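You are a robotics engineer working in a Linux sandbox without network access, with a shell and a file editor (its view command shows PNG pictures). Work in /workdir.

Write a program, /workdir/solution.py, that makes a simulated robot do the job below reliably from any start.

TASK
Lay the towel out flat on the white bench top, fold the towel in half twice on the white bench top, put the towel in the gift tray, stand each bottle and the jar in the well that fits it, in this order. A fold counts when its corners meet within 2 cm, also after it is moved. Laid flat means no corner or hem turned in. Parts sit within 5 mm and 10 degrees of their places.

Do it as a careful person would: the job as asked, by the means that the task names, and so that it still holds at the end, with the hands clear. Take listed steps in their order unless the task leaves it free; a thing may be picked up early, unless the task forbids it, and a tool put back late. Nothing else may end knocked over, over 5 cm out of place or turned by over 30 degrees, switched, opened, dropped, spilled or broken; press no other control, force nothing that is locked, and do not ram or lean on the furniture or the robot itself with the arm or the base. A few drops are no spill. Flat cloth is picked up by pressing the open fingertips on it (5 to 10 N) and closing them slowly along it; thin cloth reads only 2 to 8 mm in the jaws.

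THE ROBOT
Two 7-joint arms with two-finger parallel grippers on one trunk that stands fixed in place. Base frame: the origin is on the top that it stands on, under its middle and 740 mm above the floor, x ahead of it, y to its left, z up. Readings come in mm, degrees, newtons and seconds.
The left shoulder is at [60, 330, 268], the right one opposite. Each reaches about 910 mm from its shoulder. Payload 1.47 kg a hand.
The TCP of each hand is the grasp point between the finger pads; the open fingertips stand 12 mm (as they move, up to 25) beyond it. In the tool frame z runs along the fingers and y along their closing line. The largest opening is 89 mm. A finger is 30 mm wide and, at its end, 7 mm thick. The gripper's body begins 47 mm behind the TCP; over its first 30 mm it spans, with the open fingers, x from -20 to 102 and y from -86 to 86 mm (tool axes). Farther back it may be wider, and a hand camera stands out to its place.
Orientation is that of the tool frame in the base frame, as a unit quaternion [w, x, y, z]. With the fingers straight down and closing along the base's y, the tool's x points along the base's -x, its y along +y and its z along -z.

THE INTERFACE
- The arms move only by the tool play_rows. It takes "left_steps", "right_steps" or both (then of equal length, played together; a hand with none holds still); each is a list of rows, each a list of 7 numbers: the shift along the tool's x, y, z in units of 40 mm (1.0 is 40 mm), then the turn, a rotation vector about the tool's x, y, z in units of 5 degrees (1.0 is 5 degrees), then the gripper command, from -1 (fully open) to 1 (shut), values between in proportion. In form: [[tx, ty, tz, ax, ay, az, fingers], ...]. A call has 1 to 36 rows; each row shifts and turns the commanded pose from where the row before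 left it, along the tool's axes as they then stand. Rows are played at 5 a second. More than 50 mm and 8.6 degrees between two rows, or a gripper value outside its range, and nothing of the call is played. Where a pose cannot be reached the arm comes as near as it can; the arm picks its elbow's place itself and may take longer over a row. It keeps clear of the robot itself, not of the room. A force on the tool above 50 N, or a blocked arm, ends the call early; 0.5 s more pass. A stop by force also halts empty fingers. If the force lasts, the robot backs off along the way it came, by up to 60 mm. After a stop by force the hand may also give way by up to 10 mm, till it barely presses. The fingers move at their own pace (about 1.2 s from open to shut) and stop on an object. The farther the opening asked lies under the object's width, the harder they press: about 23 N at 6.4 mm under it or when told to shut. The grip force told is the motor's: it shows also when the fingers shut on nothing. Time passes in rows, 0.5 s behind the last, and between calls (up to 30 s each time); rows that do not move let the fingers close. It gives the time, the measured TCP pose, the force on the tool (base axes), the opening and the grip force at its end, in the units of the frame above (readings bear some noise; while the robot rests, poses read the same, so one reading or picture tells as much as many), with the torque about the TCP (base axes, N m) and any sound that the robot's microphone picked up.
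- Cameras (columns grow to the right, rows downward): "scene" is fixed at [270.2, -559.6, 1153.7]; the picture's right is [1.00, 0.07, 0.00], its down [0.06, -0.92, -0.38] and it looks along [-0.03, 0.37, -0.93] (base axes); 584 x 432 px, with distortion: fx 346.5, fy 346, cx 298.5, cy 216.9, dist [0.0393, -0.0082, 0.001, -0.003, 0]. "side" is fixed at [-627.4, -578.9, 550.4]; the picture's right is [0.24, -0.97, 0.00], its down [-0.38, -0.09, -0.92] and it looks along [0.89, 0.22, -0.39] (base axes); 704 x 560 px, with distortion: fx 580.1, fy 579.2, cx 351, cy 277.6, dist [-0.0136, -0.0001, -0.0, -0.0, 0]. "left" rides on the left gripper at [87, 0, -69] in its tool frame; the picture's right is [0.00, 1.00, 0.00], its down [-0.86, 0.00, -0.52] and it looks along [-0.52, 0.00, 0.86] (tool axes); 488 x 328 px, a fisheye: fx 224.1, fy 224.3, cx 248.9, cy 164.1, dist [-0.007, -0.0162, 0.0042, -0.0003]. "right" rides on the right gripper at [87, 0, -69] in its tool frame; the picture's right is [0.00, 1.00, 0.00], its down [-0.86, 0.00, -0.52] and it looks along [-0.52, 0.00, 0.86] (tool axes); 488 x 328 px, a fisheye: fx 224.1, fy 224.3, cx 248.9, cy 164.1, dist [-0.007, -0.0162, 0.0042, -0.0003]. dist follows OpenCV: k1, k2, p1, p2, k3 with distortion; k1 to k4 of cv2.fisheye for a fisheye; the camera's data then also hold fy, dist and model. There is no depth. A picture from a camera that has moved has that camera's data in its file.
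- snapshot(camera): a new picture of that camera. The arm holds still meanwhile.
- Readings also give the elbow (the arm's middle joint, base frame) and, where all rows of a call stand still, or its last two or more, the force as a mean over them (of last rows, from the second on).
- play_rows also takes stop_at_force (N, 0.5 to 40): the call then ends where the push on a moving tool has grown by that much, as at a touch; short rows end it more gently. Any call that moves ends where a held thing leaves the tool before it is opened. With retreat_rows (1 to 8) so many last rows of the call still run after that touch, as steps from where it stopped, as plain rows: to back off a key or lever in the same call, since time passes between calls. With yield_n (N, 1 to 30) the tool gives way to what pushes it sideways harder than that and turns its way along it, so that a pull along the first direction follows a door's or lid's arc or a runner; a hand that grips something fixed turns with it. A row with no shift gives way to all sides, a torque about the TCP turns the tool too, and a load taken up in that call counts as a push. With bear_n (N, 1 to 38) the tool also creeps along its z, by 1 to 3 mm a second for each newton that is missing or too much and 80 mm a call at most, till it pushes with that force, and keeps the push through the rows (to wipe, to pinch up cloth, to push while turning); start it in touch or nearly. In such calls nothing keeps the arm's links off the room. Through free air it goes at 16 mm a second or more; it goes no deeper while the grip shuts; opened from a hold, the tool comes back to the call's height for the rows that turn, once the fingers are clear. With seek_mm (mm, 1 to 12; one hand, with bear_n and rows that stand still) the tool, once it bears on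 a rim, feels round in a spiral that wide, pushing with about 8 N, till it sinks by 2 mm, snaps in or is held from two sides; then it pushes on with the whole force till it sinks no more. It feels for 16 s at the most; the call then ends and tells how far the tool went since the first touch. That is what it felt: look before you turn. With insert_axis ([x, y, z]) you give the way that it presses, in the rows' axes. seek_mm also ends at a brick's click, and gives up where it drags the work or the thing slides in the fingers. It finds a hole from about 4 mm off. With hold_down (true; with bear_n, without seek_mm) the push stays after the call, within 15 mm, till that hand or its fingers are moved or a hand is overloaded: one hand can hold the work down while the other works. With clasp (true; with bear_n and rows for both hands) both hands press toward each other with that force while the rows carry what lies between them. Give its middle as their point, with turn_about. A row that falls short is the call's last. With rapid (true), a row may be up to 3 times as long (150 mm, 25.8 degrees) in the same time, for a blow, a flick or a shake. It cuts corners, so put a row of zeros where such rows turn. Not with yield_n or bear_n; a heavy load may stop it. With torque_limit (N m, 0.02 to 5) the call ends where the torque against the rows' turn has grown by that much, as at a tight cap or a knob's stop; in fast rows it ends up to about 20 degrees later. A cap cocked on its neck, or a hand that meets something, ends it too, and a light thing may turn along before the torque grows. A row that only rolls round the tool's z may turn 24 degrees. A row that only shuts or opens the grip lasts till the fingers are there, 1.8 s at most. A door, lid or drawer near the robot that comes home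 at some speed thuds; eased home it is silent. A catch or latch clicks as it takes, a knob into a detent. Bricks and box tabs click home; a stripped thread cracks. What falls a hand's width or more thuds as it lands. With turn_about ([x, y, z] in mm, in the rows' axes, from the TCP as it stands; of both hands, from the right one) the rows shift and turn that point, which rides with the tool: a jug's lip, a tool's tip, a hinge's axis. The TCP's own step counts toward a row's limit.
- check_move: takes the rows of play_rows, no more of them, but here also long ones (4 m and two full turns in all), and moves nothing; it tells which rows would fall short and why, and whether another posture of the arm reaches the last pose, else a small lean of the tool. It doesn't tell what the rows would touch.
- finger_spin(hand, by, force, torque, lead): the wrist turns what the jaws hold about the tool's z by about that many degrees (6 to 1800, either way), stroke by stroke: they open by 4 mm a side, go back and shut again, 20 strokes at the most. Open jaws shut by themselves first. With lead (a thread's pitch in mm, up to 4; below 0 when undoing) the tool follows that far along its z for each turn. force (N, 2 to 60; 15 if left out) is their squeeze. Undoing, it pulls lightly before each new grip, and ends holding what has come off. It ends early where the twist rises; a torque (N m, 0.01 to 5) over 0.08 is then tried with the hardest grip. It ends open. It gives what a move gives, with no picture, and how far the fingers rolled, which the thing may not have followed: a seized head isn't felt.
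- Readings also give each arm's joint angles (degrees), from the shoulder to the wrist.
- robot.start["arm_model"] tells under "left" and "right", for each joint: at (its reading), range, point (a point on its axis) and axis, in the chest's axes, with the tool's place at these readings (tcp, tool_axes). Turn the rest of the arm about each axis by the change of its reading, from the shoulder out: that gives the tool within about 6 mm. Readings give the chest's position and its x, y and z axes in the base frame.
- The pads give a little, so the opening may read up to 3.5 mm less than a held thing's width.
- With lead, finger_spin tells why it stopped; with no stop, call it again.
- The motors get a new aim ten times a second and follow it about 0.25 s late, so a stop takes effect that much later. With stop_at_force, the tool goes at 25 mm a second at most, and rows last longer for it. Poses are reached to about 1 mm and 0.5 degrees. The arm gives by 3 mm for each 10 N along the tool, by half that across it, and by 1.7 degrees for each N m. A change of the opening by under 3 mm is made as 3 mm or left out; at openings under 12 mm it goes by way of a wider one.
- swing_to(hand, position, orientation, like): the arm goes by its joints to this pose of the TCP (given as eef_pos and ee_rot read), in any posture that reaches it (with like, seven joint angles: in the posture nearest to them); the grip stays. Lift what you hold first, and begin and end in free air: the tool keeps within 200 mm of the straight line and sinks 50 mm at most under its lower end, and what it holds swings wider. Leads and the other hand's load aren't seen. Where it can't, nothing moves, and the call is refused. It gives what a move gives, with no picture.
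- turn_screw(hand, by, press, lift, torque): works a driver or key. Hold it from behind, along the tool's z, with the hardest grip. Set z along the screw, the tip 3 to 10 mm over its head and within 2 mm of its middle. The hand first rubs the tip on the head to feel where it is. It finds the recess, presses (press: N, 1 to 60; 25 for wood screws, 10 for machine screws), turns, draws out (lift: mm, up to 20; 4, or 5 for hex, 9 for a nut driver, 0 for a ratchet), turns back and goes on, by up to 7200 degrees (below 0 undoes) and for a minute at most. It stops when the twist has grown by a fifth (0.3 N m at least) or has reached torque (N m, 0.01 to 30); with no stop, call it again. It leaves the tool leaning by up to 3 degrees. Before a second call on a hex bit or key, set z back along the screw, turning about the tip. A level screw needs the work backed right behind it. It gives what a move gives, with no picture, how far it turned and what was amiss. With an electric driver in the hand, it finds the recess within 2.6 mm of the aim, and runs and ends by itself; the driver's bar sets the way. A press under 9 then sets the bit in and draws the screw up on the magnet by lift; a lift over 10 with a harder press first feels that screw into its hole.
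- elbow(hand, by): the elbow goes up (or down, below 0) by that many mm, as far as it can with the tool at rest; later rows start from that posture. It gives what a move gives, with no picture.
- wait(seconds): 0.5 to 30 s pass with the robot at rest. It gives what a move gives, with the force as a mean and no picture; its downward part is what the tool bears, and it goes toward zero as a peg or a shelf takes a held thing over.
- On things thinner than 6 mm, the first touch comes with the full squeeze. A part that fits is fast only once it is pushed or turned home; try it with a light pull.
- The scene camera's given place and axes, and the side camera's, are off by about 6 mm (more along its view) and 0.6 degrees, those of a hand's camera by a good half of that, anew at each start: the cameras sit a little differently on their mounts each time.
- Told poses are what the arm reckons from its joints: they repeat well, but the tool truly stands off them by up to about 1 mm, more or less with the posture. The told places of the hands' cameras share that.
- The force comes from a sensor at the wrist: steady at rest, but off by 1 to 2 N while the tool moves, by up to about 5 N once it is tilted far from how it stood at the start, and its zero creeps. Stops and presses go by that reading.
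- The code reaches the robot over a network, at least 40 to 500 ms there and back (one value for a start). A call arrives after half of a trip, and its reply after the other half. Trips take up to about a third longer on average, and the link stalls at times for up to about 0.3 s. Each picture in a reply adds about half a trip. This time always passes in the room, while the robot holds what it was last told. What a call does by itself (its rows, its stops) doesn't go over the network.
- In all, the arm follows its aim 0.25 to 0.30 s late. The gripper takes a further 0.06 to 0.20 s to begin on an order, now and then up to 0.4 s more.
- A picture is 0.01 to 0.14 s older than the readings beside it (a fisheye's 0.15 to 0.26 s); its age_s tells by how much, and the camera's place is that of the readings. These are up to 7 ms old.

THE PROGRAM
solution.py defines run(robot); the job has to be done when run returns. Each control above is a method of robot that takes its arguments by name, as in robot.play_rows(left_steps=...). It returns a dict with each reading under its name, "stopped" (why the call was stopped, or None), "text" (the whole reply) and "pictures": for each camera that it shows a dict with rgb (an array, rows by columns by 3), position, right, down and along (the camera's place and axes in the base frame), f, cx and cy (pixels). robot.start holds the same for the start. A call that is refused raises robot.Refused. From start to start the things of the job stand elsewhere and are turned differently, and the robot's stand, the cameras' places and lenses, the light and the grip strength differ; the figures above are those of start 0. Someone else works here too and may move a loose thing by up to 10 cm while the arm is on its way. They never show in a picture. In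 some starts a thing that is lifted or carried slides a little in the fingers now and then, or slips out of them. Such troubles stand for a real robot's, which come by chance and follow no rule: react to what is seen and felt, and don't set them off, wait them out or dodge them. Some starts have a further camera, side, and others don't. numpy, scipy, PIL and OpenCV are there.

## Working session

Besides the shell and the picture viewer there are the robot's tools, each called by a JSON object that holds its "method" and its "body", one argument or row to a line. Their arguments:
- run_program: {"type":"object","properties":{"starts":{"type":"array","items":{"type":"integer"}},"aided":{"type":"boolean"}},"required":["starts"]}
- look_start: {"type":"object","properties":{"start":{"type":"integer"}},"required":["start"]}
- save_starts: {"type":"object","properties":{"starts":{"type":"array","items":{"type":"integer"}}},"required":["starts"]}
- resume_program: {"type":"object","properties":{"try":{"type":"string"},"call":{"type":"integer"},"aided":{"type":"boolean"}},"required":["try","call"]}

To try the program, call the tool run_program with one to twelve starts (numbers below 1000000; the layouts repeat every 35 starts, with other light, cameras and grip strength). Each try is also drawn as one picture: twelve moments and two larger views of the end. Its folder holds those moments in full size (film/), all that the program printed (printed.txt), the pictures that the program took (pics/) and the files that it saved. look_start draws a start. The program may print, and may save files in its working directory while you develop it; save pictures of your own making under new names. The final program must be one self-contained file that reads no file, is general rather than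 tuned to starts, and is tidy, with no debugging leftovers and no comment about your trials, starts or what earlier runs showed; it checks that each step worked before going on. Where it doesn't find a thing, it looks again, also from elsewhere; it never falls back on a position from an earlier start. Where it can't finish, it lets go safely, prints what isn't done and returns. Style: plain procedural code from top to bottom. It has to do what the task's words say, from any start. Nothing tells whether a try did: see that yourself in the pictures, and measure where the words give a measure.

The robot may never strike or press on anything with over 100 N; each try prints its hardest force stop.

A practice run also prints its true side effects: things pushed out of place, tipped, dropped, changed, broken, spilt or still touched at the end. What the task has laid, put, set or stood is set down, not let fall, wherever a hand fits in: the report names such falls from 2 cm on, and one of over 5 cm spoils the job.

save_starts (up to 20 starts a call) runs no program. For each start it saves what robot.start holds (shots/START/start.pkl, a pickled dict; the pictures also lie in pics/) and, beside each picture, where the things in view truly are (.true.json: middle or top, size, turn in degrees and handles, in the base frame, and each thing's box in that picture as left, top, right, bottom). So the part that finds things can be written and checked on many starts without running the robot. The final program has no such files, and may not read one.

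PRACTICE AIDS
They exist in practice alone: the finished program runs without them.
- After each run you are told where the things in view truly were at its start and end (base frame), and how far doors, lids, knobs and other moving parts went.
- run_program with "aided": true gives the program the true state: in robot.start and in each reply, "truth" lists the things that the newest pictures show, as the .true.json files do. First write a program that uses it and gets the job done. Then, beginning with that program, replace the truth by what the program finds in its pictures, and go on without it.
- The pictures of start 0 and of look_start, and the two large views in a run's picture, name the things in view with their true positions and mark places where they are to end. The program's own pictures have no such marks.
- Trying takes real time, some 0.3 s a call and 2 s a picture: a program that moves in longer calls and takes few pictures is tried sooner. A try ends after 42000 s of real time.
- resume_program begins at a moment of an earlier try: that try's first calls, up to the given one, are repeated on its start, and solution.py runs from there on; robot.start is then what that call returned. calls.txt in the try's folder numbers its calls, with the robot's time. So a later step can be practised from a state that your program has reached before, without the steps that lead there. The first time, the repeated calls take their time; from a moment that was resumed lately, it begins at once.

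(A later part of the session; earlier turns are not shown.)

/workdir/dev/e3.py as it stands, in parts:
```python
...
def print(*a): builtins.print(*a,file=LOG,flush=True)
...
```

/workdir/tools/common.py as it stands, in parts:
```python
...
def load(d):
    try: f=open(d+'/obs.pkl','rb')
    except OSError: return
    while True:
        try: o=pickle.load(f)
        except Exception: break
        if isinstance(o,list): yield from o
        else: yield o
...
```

View /workdir/runs/138_start656/film.png

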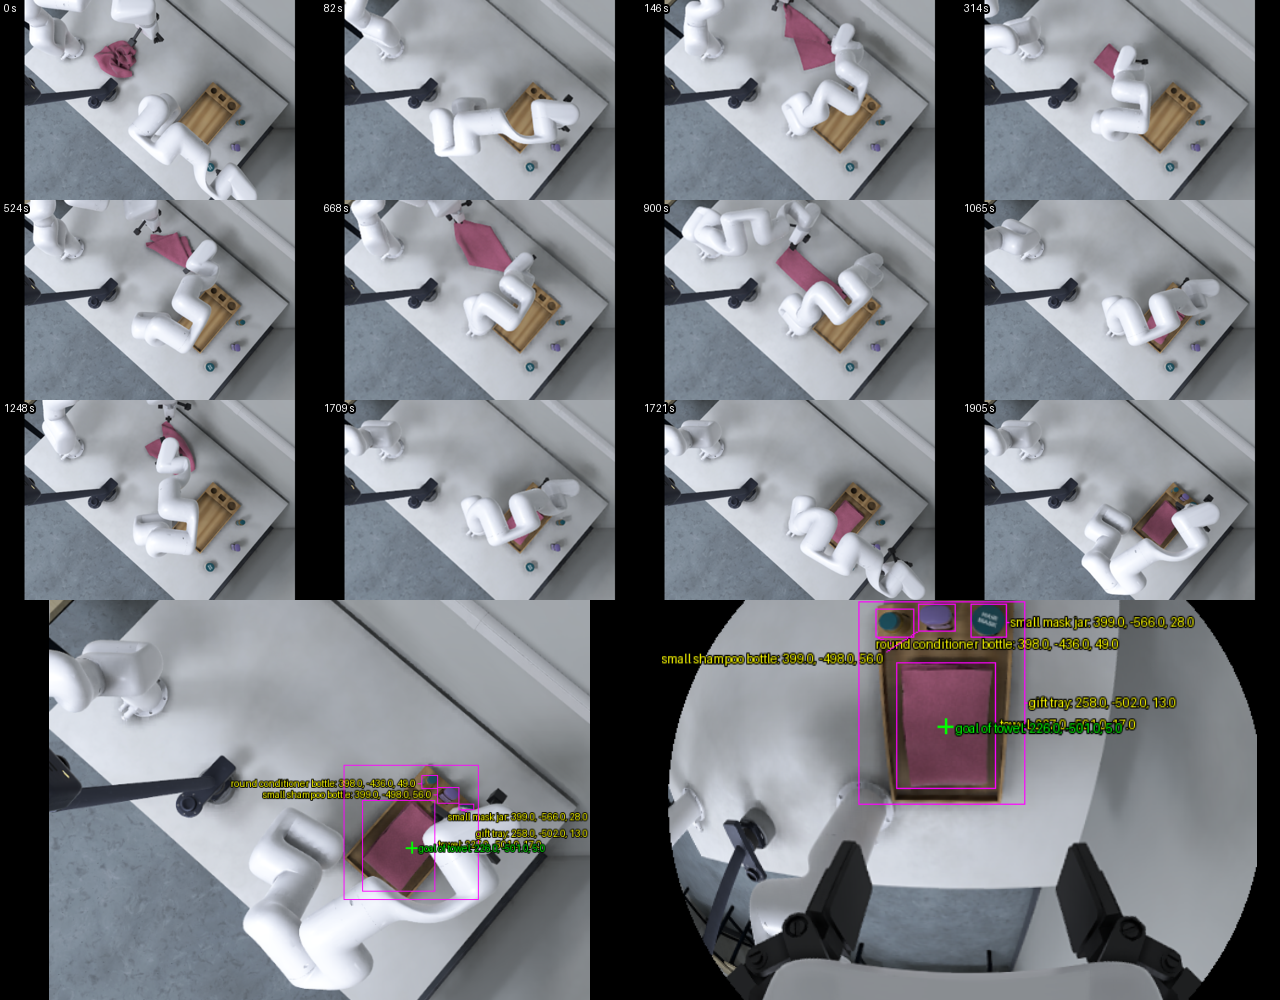

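View /workdir/runs/138_start664/film.png

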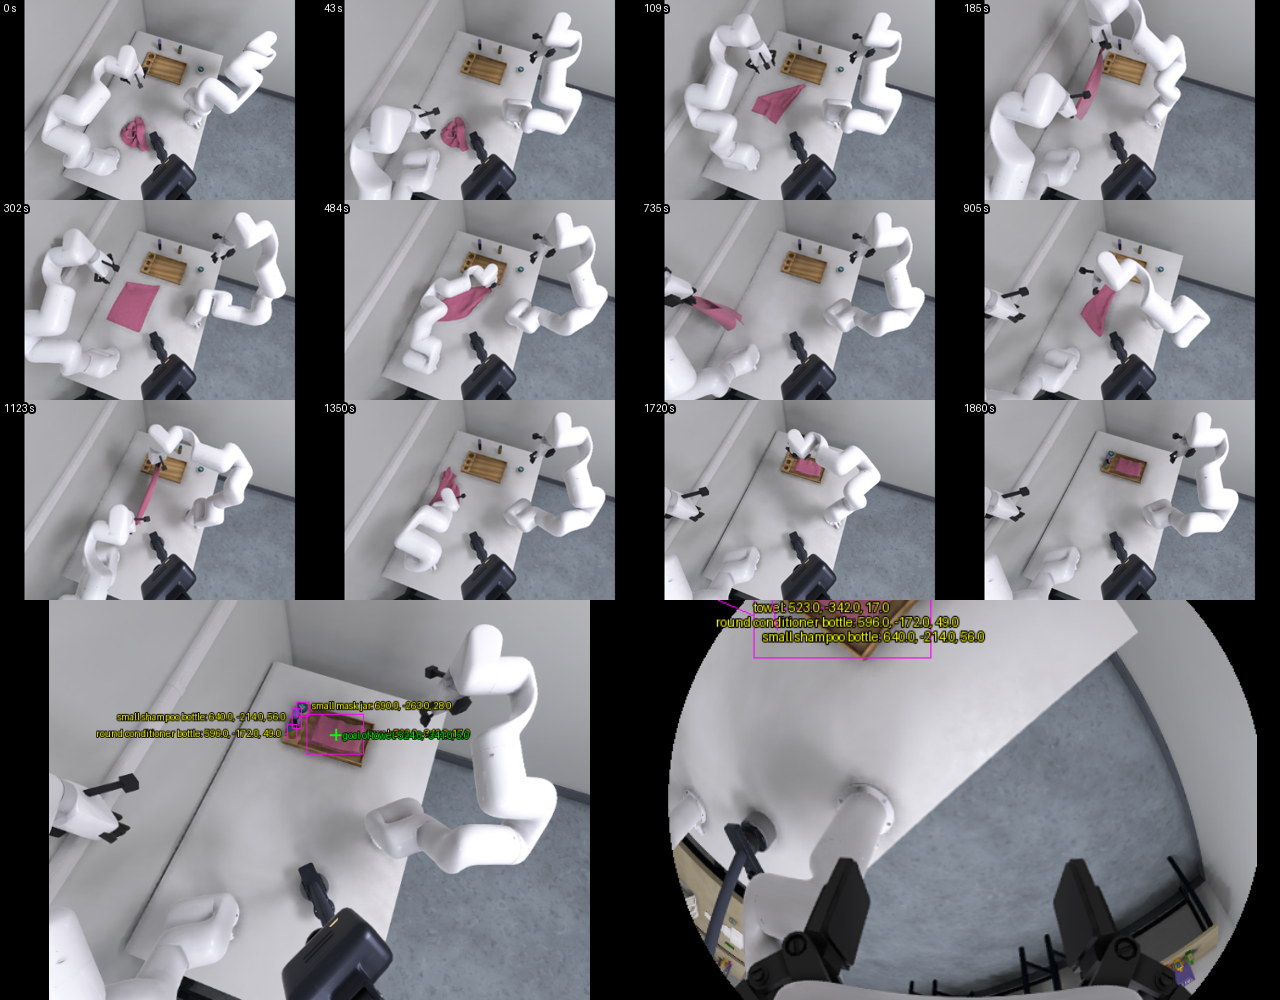

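```bash
cd /workdir && sed -n 215,437p src/p8_containers.py
```

```text
            yield {"grip": grip, "width": found["lying"], "hold": max(spare[2], height), "round": 70, "spare": spare,
                   "seat": None, "margin": margin_at(name, grip, found["lying"]), "cost": abs(off) / 4 - 30 * righting}


def plans_for_leaning(name):
    """Plans that take a container out of the well in which it leans and stand it upright on the free bench."""
    kind, found, spot = CONTAINERS[name], known["containers"][name], free_spot(name)
    toward, (up, out) = found["frame"][2], (kind["grip"] - PIVOT[0]) * direction(found["lean"])
    point = well_of(name)[:2] + out * direction(toward)
    for (turn, sense), part in itertools.product(((0, 1), (180, -1)), (0, 0.5, 1)):
        grip = pose(point, PIVOT[1] + up, unwound("right", point, toward + turn), -sense * part * found["lean"])
        spare = pose(spot, kind["grip"], unwound("right", spot, spot[2] + turn), grip[4] + sense * found["lean"])
        yield {"grip": grip, "width": kind["body"][0], "hold": kind["grip"] + 10, "round": 50, "spare": spare,
               "seat": None, "margin": margin_at(name, grip, kind["body"][0]), "cost": -5 * part}


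def has_fallen(name):
    return bool(known["containers"][name]["lying"] or "lean" in known["containers"][name])


def plans_for(name):
    """The plans by which a container can be taken, the best first."""
    found = known["containers"][name]
    planner = plans_for_lying if found["lying"] else plans_for_leaning if "lean" in found else plans_for_standing
    plans = [plan for plan in planner(name) if plan["margin"] > -5]
    return sorted(plans, key=lambda plan: plan["cost"] - min(plan["margin"], 15))


def readiness(name):
    """0 if a container cannot be taken, 1 if it must be set aside, 2 if it can go to its well, 3 if it has fallen."""
    return max((3 if has_fallen(name) else 1 + (plan["seat"] is not None) for plan in plans_for(name)), default=0)


# ---------------------------------------------------------------- standing the containers in their wells

def still_held(name):
    return gap_of("right") > max(CONTAINERS[name]["body"][1] - 5, known["gap"]["right"] + 2)


def cap_depth(pic, name):
    """How far under the TCP a picture shows the lower edge of a held container's cap. Sliding makes it grow."""
    kind, hand = CONTAINERS[name], pose_of("right")
    depths = kind["grip"] + kind["skirt"] - kind["height"] + np.arange(-6, 40, 0.5)
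    face = np.tile(to_base(hand[[0, 1, 3]], kind["cap"][0] / 2, np.arange(-6, 7)), (len(depths), 1, 1))
    colour = sample(pic, tint(pic, kind["colour"]), face, hand[2] - depths[:, None, None]).max(1)
    ended = colour < 0.35 * np.maximum.accumulate(colour) - 0.05
    return depths[ended].min(initial=depths[-1])


def take_container(name, plans):
    """Grip a container by the first of these plans that the arm can follow, and lift it. Returns that plan, or None."""
    kind, found = CONTAINERS[name], known["containers"][name]
    for plan in plans[:12]:
        grip = plan["grip"]
        hover, above = at_height(grip, found["floor"] + kind["height"] + 48), at_height(grip, grip[2] + HAND_RISE)
        travel({"right": off_the_column(above)}, {"right": WIDEST})
        if reachable("right", [above, hover, grip]):
            break
    else:
        raise Trouble(f"the {name} is out of reach")
    go({"right": [above, hover]})
    top = found["floor"] + kind["height"]
    taken = has_fallen(name) or cap_colour(picture("right"), name, grid(found["frame"], 8, 2), top).mean() > 0.7
    if taken:
        go({"right": [hover] * 2}, {"right": plan["width"] + JAW_PLAY})
        move({"right": [grip]}, step=10, stop_at_force=3)
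        taken = pose_of("right")[2] < grip[2] + 8
    if taken:
        set_fingers({"right": kind["body"][1] - 7}, 6)
        taken = still_held(name) and (plan["seat"] is None or abs(gap_of("right") - plan["width"] + 1) < 4)
        if not taken:
            set_fingers({"right": plan["width"] + JAW_PLAY}, 3)
    held = pose_of("right")
    if taken:
        cap = cap_depth(picture("right"), name)
        go({"right": [at_height(held, held[2] + 20)]}, step=15)
        return {**plan, "ahead": to_frame(held[[0, 1, 3]], found["frame"])[0], "cap": cap}
    go({"right": [at_height(held, above[2]), off_the_column(above)]}, step=25)
    return None


def carry(name, plan, stops):
    """Carry a container through these poses, no higher than is needed to pass over the tray, towel and the others."""
    way = in_rows({"right": [pose_of("right")] * 2 + stops}, 25)["right"]
    load = np.column_stack([plan["round"] * direction(np.arange(0, 360, 30)).T, np.full(12, -plan["hold"])])
    over_tray = TRAY_HEIGHT + HEADROOM + 18 * (to_frame(known["tray"], way)[0] < BAY_END + plan["round"])
    heights = plan["hold"] + np.where(off_the_tray(way) < plan["round"] + 6, over_tray, CARRY_FOOT)
    for k, p in enumerate(way):
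        points = np.vstack([hand_points(plan["width"]) @ tool_axes(p[3:]).T, load, load * [0.5, 0.5, 1]])
        for middle, radius, top in others_than(name):
            near = points[np.linalg.norm(p[:2] + points[:, :2] - middle, axis=1) < radius + 12]
            heights[k] = max(heights[k], top + HEADROOM - near[:, 2].min(initial=np.inf))
    way[:, 2] = maximum_filter1d(heights, 3)
    go({"right": list(way)}, step=26)


def way_round_tray(goal):
    """The right hand's stops on its way to a pose beyond the wells: off its column, then along the tray's side."""
    tray, start = known["tray"], pose_of("right")
    along, across = to_frame(tray, start)
    if along < -TRAY_SHAPE[0] / 2 and abs(across) < LANE:
        beside = pose(to_base(tray, -140, LANE * np.sign(across - to_frame(tray, SHOULDER["right"])[1])), *start[2:])
        start = beside if way_margin({"right": [start, off_the_column(beside)]}) > 0 else start
    start = off_the_column(start)
    along, across = to_frame(tray, start)
    corner = pose(to_base(tray, WELLS_ALONG + 70, LANE * np.sign(across)), *goal[2:])
    needed = abs(across) > 90 and along < WELLS_ALONG + 60 and way_margin({"right": [corner]}) > 5
    return [start, corner, goal] if needed else [start, goal]


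def held_as_taken(pic, name, plan):
    return still_held(name) and cap_depth(pic, name) < plan["cap"] + 6


def look_at_well(name, plan):
    """Carry a container past the tray's end and see that its well is where it was. False if it slid on the way."""
    for _ in range(3):
        well = well_of(name)
        view = over_well(well, plan["seat"], plan["hold"] + CARRY_FOOT, plan["grip"][4])
        camera = view[:3] + tool_axes(view[3:]) @ CAMERA_ON_TOOL
        ahead = (camera[2] - TRAY_HEIGHT) * np.tan(np.radians(view[4] - 8))
        view[:2] += well[:2] - camera[:2] - ahead * direction(view[3])
        view[:2] += 75 * np.sin(np.radians(known["tray"][2] - view[3])) * direction(view[3] + 90)
        views = [view + part * np.array([*(well[:2] - view[:2]), 0, 0, 0, 0]) for part in (0, 0.3, 0.6, 1)]
        carry(name, plan, way_round_tray(next((p for p in views if way_margin({"right": [p]}) > 5), views[-1])))
        pic = picture("right")
        if not held_as_taken(pic, name, plan):
            return False
        seen = well_in(pic, name)
        if seen is not None and np.linalg.norm(seen[:2] - well[:2]) < 4.5:
            break
        go({"right": [at_height(pose_of("right"), 260)]}, step=25)
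        frame = tray_in(picture("right"), known["tray"][:2], 330)
        known["tray"] = search_tray() if frame is None else frame
    return True


def seat_container(name, plan):
    """Lower a held container into its well, feeling for it if need be. True if it went in."""
    if not look_at_well(name, plan):
        return False
    seated, tray = over_well(well_of(name), plan["seat"], plan["hold"], plan["grip"][4]), known["tray"]
    seated[:2] -= plan["ahead"] * direction(seated[3])
    beyond = to_frame(tray, pose_of("right"))[0] - WELLS_ALONG
    carry(name, plan, [pose(seated[:2] + off * direction(tray[2]), *seated[2:]) for off in (beyond, min(beyond, 30))])
    if not held_as_taken(picture("right"), name, plan):
        return False
    carry(name, plan, [seated])
    if still_held(name):
        move({"right": [at_height(seated, seated[2] - 4)]}, step=4, stop_at_force=3)
    if 8 < pose_of("right")[2] - seated[2] < 24 and held_as_taken(picture("right"), name, plan):
        down = -tool_axes(seated[3:])[2]
        play({"right": np.tile(pose_of("right"), (5, 1))}, bear_n=8, seek_mm=4, insert_axis=down.tolist())
    if not still_held(name) or pose_of("right")[2] > seated[2] + 8:
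        return False
    known["containers"][name] = {"frame": well_of(name), "floor": TRAY_FLOOR, "lying": 0}
    return True


def set_aside(name, plan):
    """Set a held container down on the free bench."""
    spare = plan["spare"]
    carry(name, plan, [off_the_column(pose_of("right")), spare])
    if still_held(name):
        move({"right": [at_height(spare, spare[2] - 12)]}, step=5, stop_at_force=3)
        known["containers"][name] = {"frame": spare[[0, 1, 3]], "floor": 0.0, "lying": 0}


def transfer(name, plans):
    """Take a container, bring it to its well or else to the free bench, and let it go. True if it was taken."""
    plan = take_container(name, plans)
    if plan and plan["seat"] is None:
        set_aside(name, plan)
    elif plan and not seat_container(name, plan) and still_held(name):
        set_aside(name, {**plan, "hold": plan["hold"] + 30})
    if plan:
        set_fingers({"right": gap_of("right") + JAW_PLAY}, 4)
    go({"right": [at_height(pose_of("right"), max(pose_of("right")[2], 190))]}, step=25)
    return plan is not None


def draw_from_tray(name):
    """Press the shut fingertips on a container that lies against the tray and draw it away."""
    found = known["containers"][name]
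    along, across = to_frame(known["tray"], found["frame"])
    beside = abs(across) - TRAY_SIDE > abs(along) - TRAY_SHAPE[0] / 2
    away = known["tray"][2] + (90 * np.sign(across) if beside else 90 - 90 * np.sign(along))
    point = found["frame"][:2] - 8 * direction(away)
    top = max((pose(point, 80, unwound("right", point, away + turn)) for turn in (0, 180)),
              key=lambda p: margin_at(name, p, 0))
    if way_margin({"right": [top]}) < 0:
        raise Trouble(f"the {name} is out of reach")
    travel({"right": at_height(top, SAFE_Z)}, {"right": 0})
    go({"right": [top]}, step=25)
    move({"right": [at_height(top, 45)]}, step=5, stop_at_force=2)
    top = pose_of("right")
    move({"right": [top, top, pose(point + 45 * direction(away), *top[2:])]}, step=5, bear_n=3)
    go({"right": [at_height(pose_of("right"), SAFE_Z)]}, step=25)


def stand_containers():
    """Stand the containers in their wells, if possible in an order in which none passes over a tall one."""
    look_at_tray()
    for name in reversed(CONTAINERS):
        find_container(name)
    misses = dict.fromkeys(CONTAINERS, 0)
    for _ in range(20):
        waiting = [name for name in CONTAINERS
                   if name in known["containers"] and not in_its_well(name) and misses[name] < 3]
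        if not waiting:
            break
        name = max(waiting, key=readiness)
        if not find_container(name) or in_its_well(name):
            continue
        plans = plans_for(name)
        misses[name] = 0 if plans and transfer(name, plans) else misses[name] + 1
        if not plans and known["containers"][name]["lying"] and not known["containers"][name]["floor"]:
            draw_from_tray(name)
        find_container(name)
    missing = [name for name in CONTAINERS if not in_its_well(name)]
    if missing:
        raise Trouble(f"not in its well: the {' and the '.join(missing)}")
    return True
```

```bash
cd /workdir && grep -n "^CARRY_FOOT" solution.py; python3 - <<'E'
import glob,json,numpy as np
nf=nt=nl=0; mx=0
for d in sorted(glob.glob('runs/13[678]_*')):
    folds=0; takes=[]; last=None
    for f in sorted(glob.glob(d+'/pics/*_right.json'),key=lambda f:int(f.split('/')[-1].split('_')[0])):
        j=json.load(open(f)); p,dn,al=(np.array(j[k]) for k in('position','down','along'))
        if last is not None and np.allclose(last,p,atol=1): continue
        last=p; x=-.857*dn-.515*al; z=-.515*dn+.857*al; t=p-87*x+69*z
        if abs(p[2]-400)<3 and abs(al[2]+.96)<.01: folds+=1
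        if t[2]<60 or abs(t[2]-74)<2: takes.append(int(round(t[2])))
    nf+=folds>1; mx=max(mx,folds); nt+=len(takes)>3; nl+=any(t<45 for t in takes)
    if folds!=1 or len(takes)!=3: print(d[5:],'folds',folds,'takes',takes)
print('refolded',nf,'max',mx,'retaken',nt,'lying',nl)
E
grep -nE "open\(|pickle|truth|print\(" solution.py; grep -niE "\b(trial|layout|debug|earlier run|start [0-9])" solution.py; awk 'length>120' solution.py | wc -l
```

```text
1762:CARRY_FOOT = 44.0       # the height of a carried container's foot over the free bench
136_start595 folds 1 takes [57, 50]
136_start596 folds 1 takes [57, 53, 50, 75, 75]
136_start598 folds 1 takes [57, 57, 50, 75]
136_start600 folds 1 takes [56, 57, 49, 75, 32, 74]
136_start628 folds 1 takes [57, 57, 50, 75]
136_start655 folds 1 takes [59, 56, 50, 49, 74]
137_start606 folds 1 takes [56, 49]
137_start609 folds 1 takes [50, 75]
137_start610 folds 2 takes [57, 57, 53, 75]
137_start612 folds 1 takes [57, 53, 74, 32, 31, 74]
138_start651 folds 1 takes [57, 49, 49, 75]
138_start653 folds 2 takes [57, 57, 57, 49, 75, 32, 32, 75]
138_start654 folds 2 takes [56, 53, 74]
138_start656 folds 3 takes [57, 49, 74]
138_start657 folds 1 takes [57, 51, 73, 33, 75]
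138_start660 folds 1 takes [57, 56, 75, 32, 75, 75]
refolded 4 max 3 retaken 11 lying 5
2127:            print(f"Not done: {'; '.join(later[0] for later in steps[k:])} ({problem}).")
2131:        print(f"The hands could not be parked ({problem}).")
0
```

```bash
cd /workdir && python3 - <<'E'
import glob,json,numpy as np,cv2
rows=[]
for d in ('136_start600','137_start612','138_start653','138_start657','138_start660'):
    L=[]
    for f in sorted(glob.glob('runs/'+d+'/pics/*_right.json'),key=lambda f:int(f.split('/')[-1].split('_')[0])):
        j=json.load(open(f)); p,dn,al=(np.array(j[k]) for k in('position','down','along'))
        x=-.857*dn-.515*al; z=-.515*dn+.857*al; L.append((f[:-4]+'png',(p-87*x+69*z)[2]))
    k=next(i for i,(f,z) in enumerate(L) if z<45); g=max(i for i in range(k) if abs(L[i][1]-74)<2)
    ims=[]
    for i in (g,g+1,g+2,k-1):
        im=cv2.resize(cv2.imread(L[i][0]),(330,222)); cv2.putText(im,'%s #%s z%.0f'%(d[9:],L[i][0].split('/')[-1][:3],L[i][1]),(30,14),0,0.5,(0,255,255),1); ims.append(im)
    rows.append(np.hstack(ims))
cv2.imwrite('view/a.png',np.vstack(rows))
E
```

```text
(no output)
```

View /workdir/view/a.png

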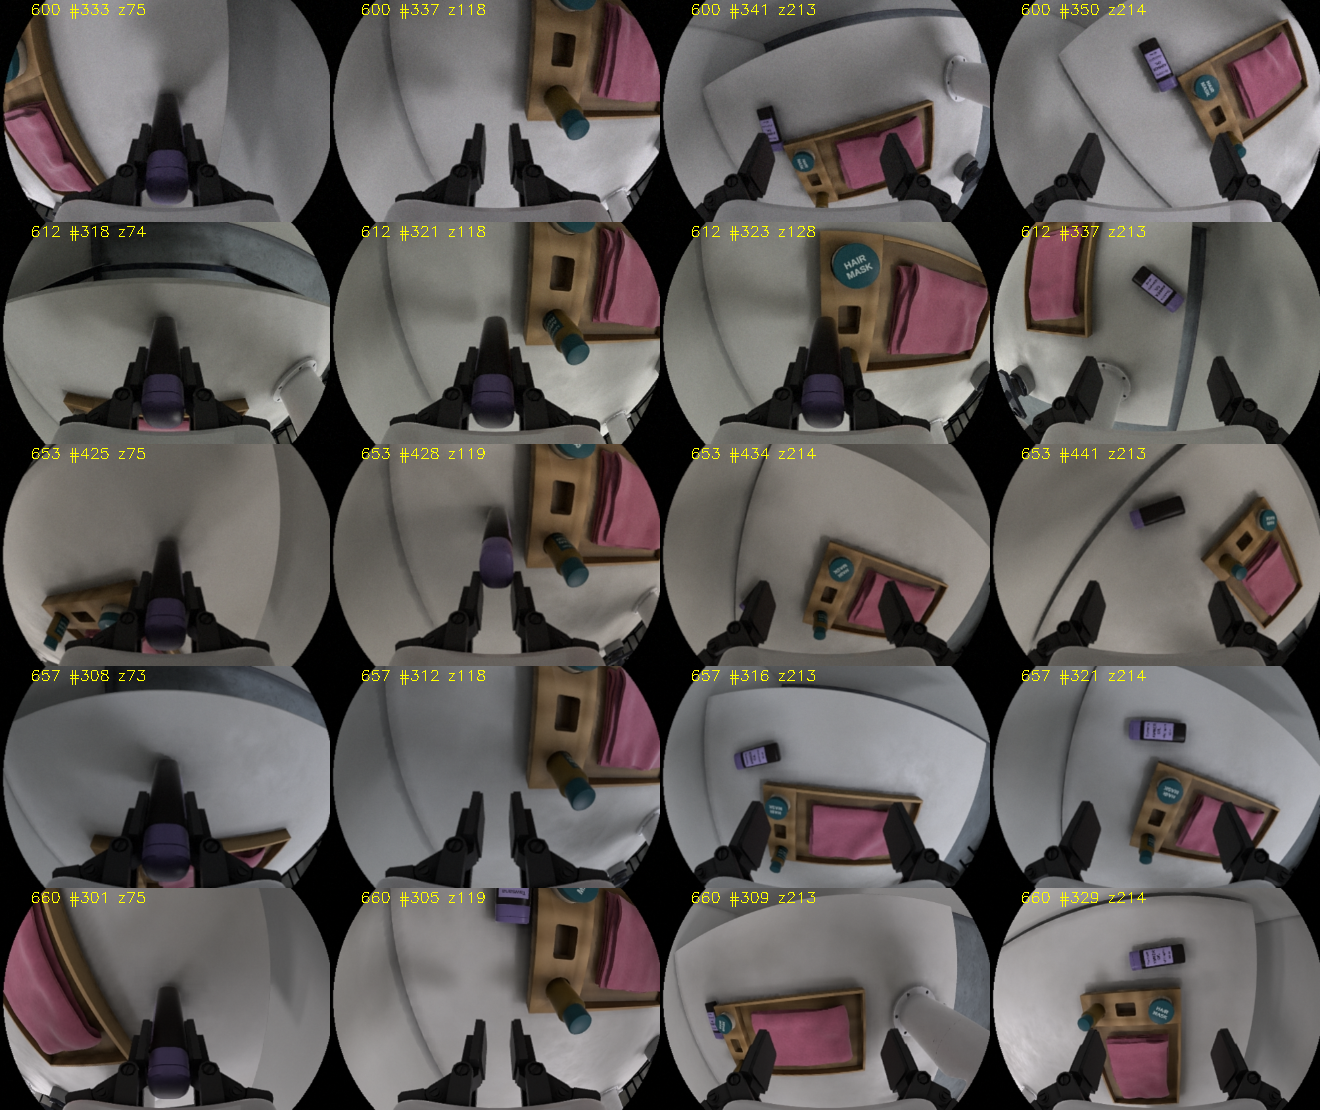

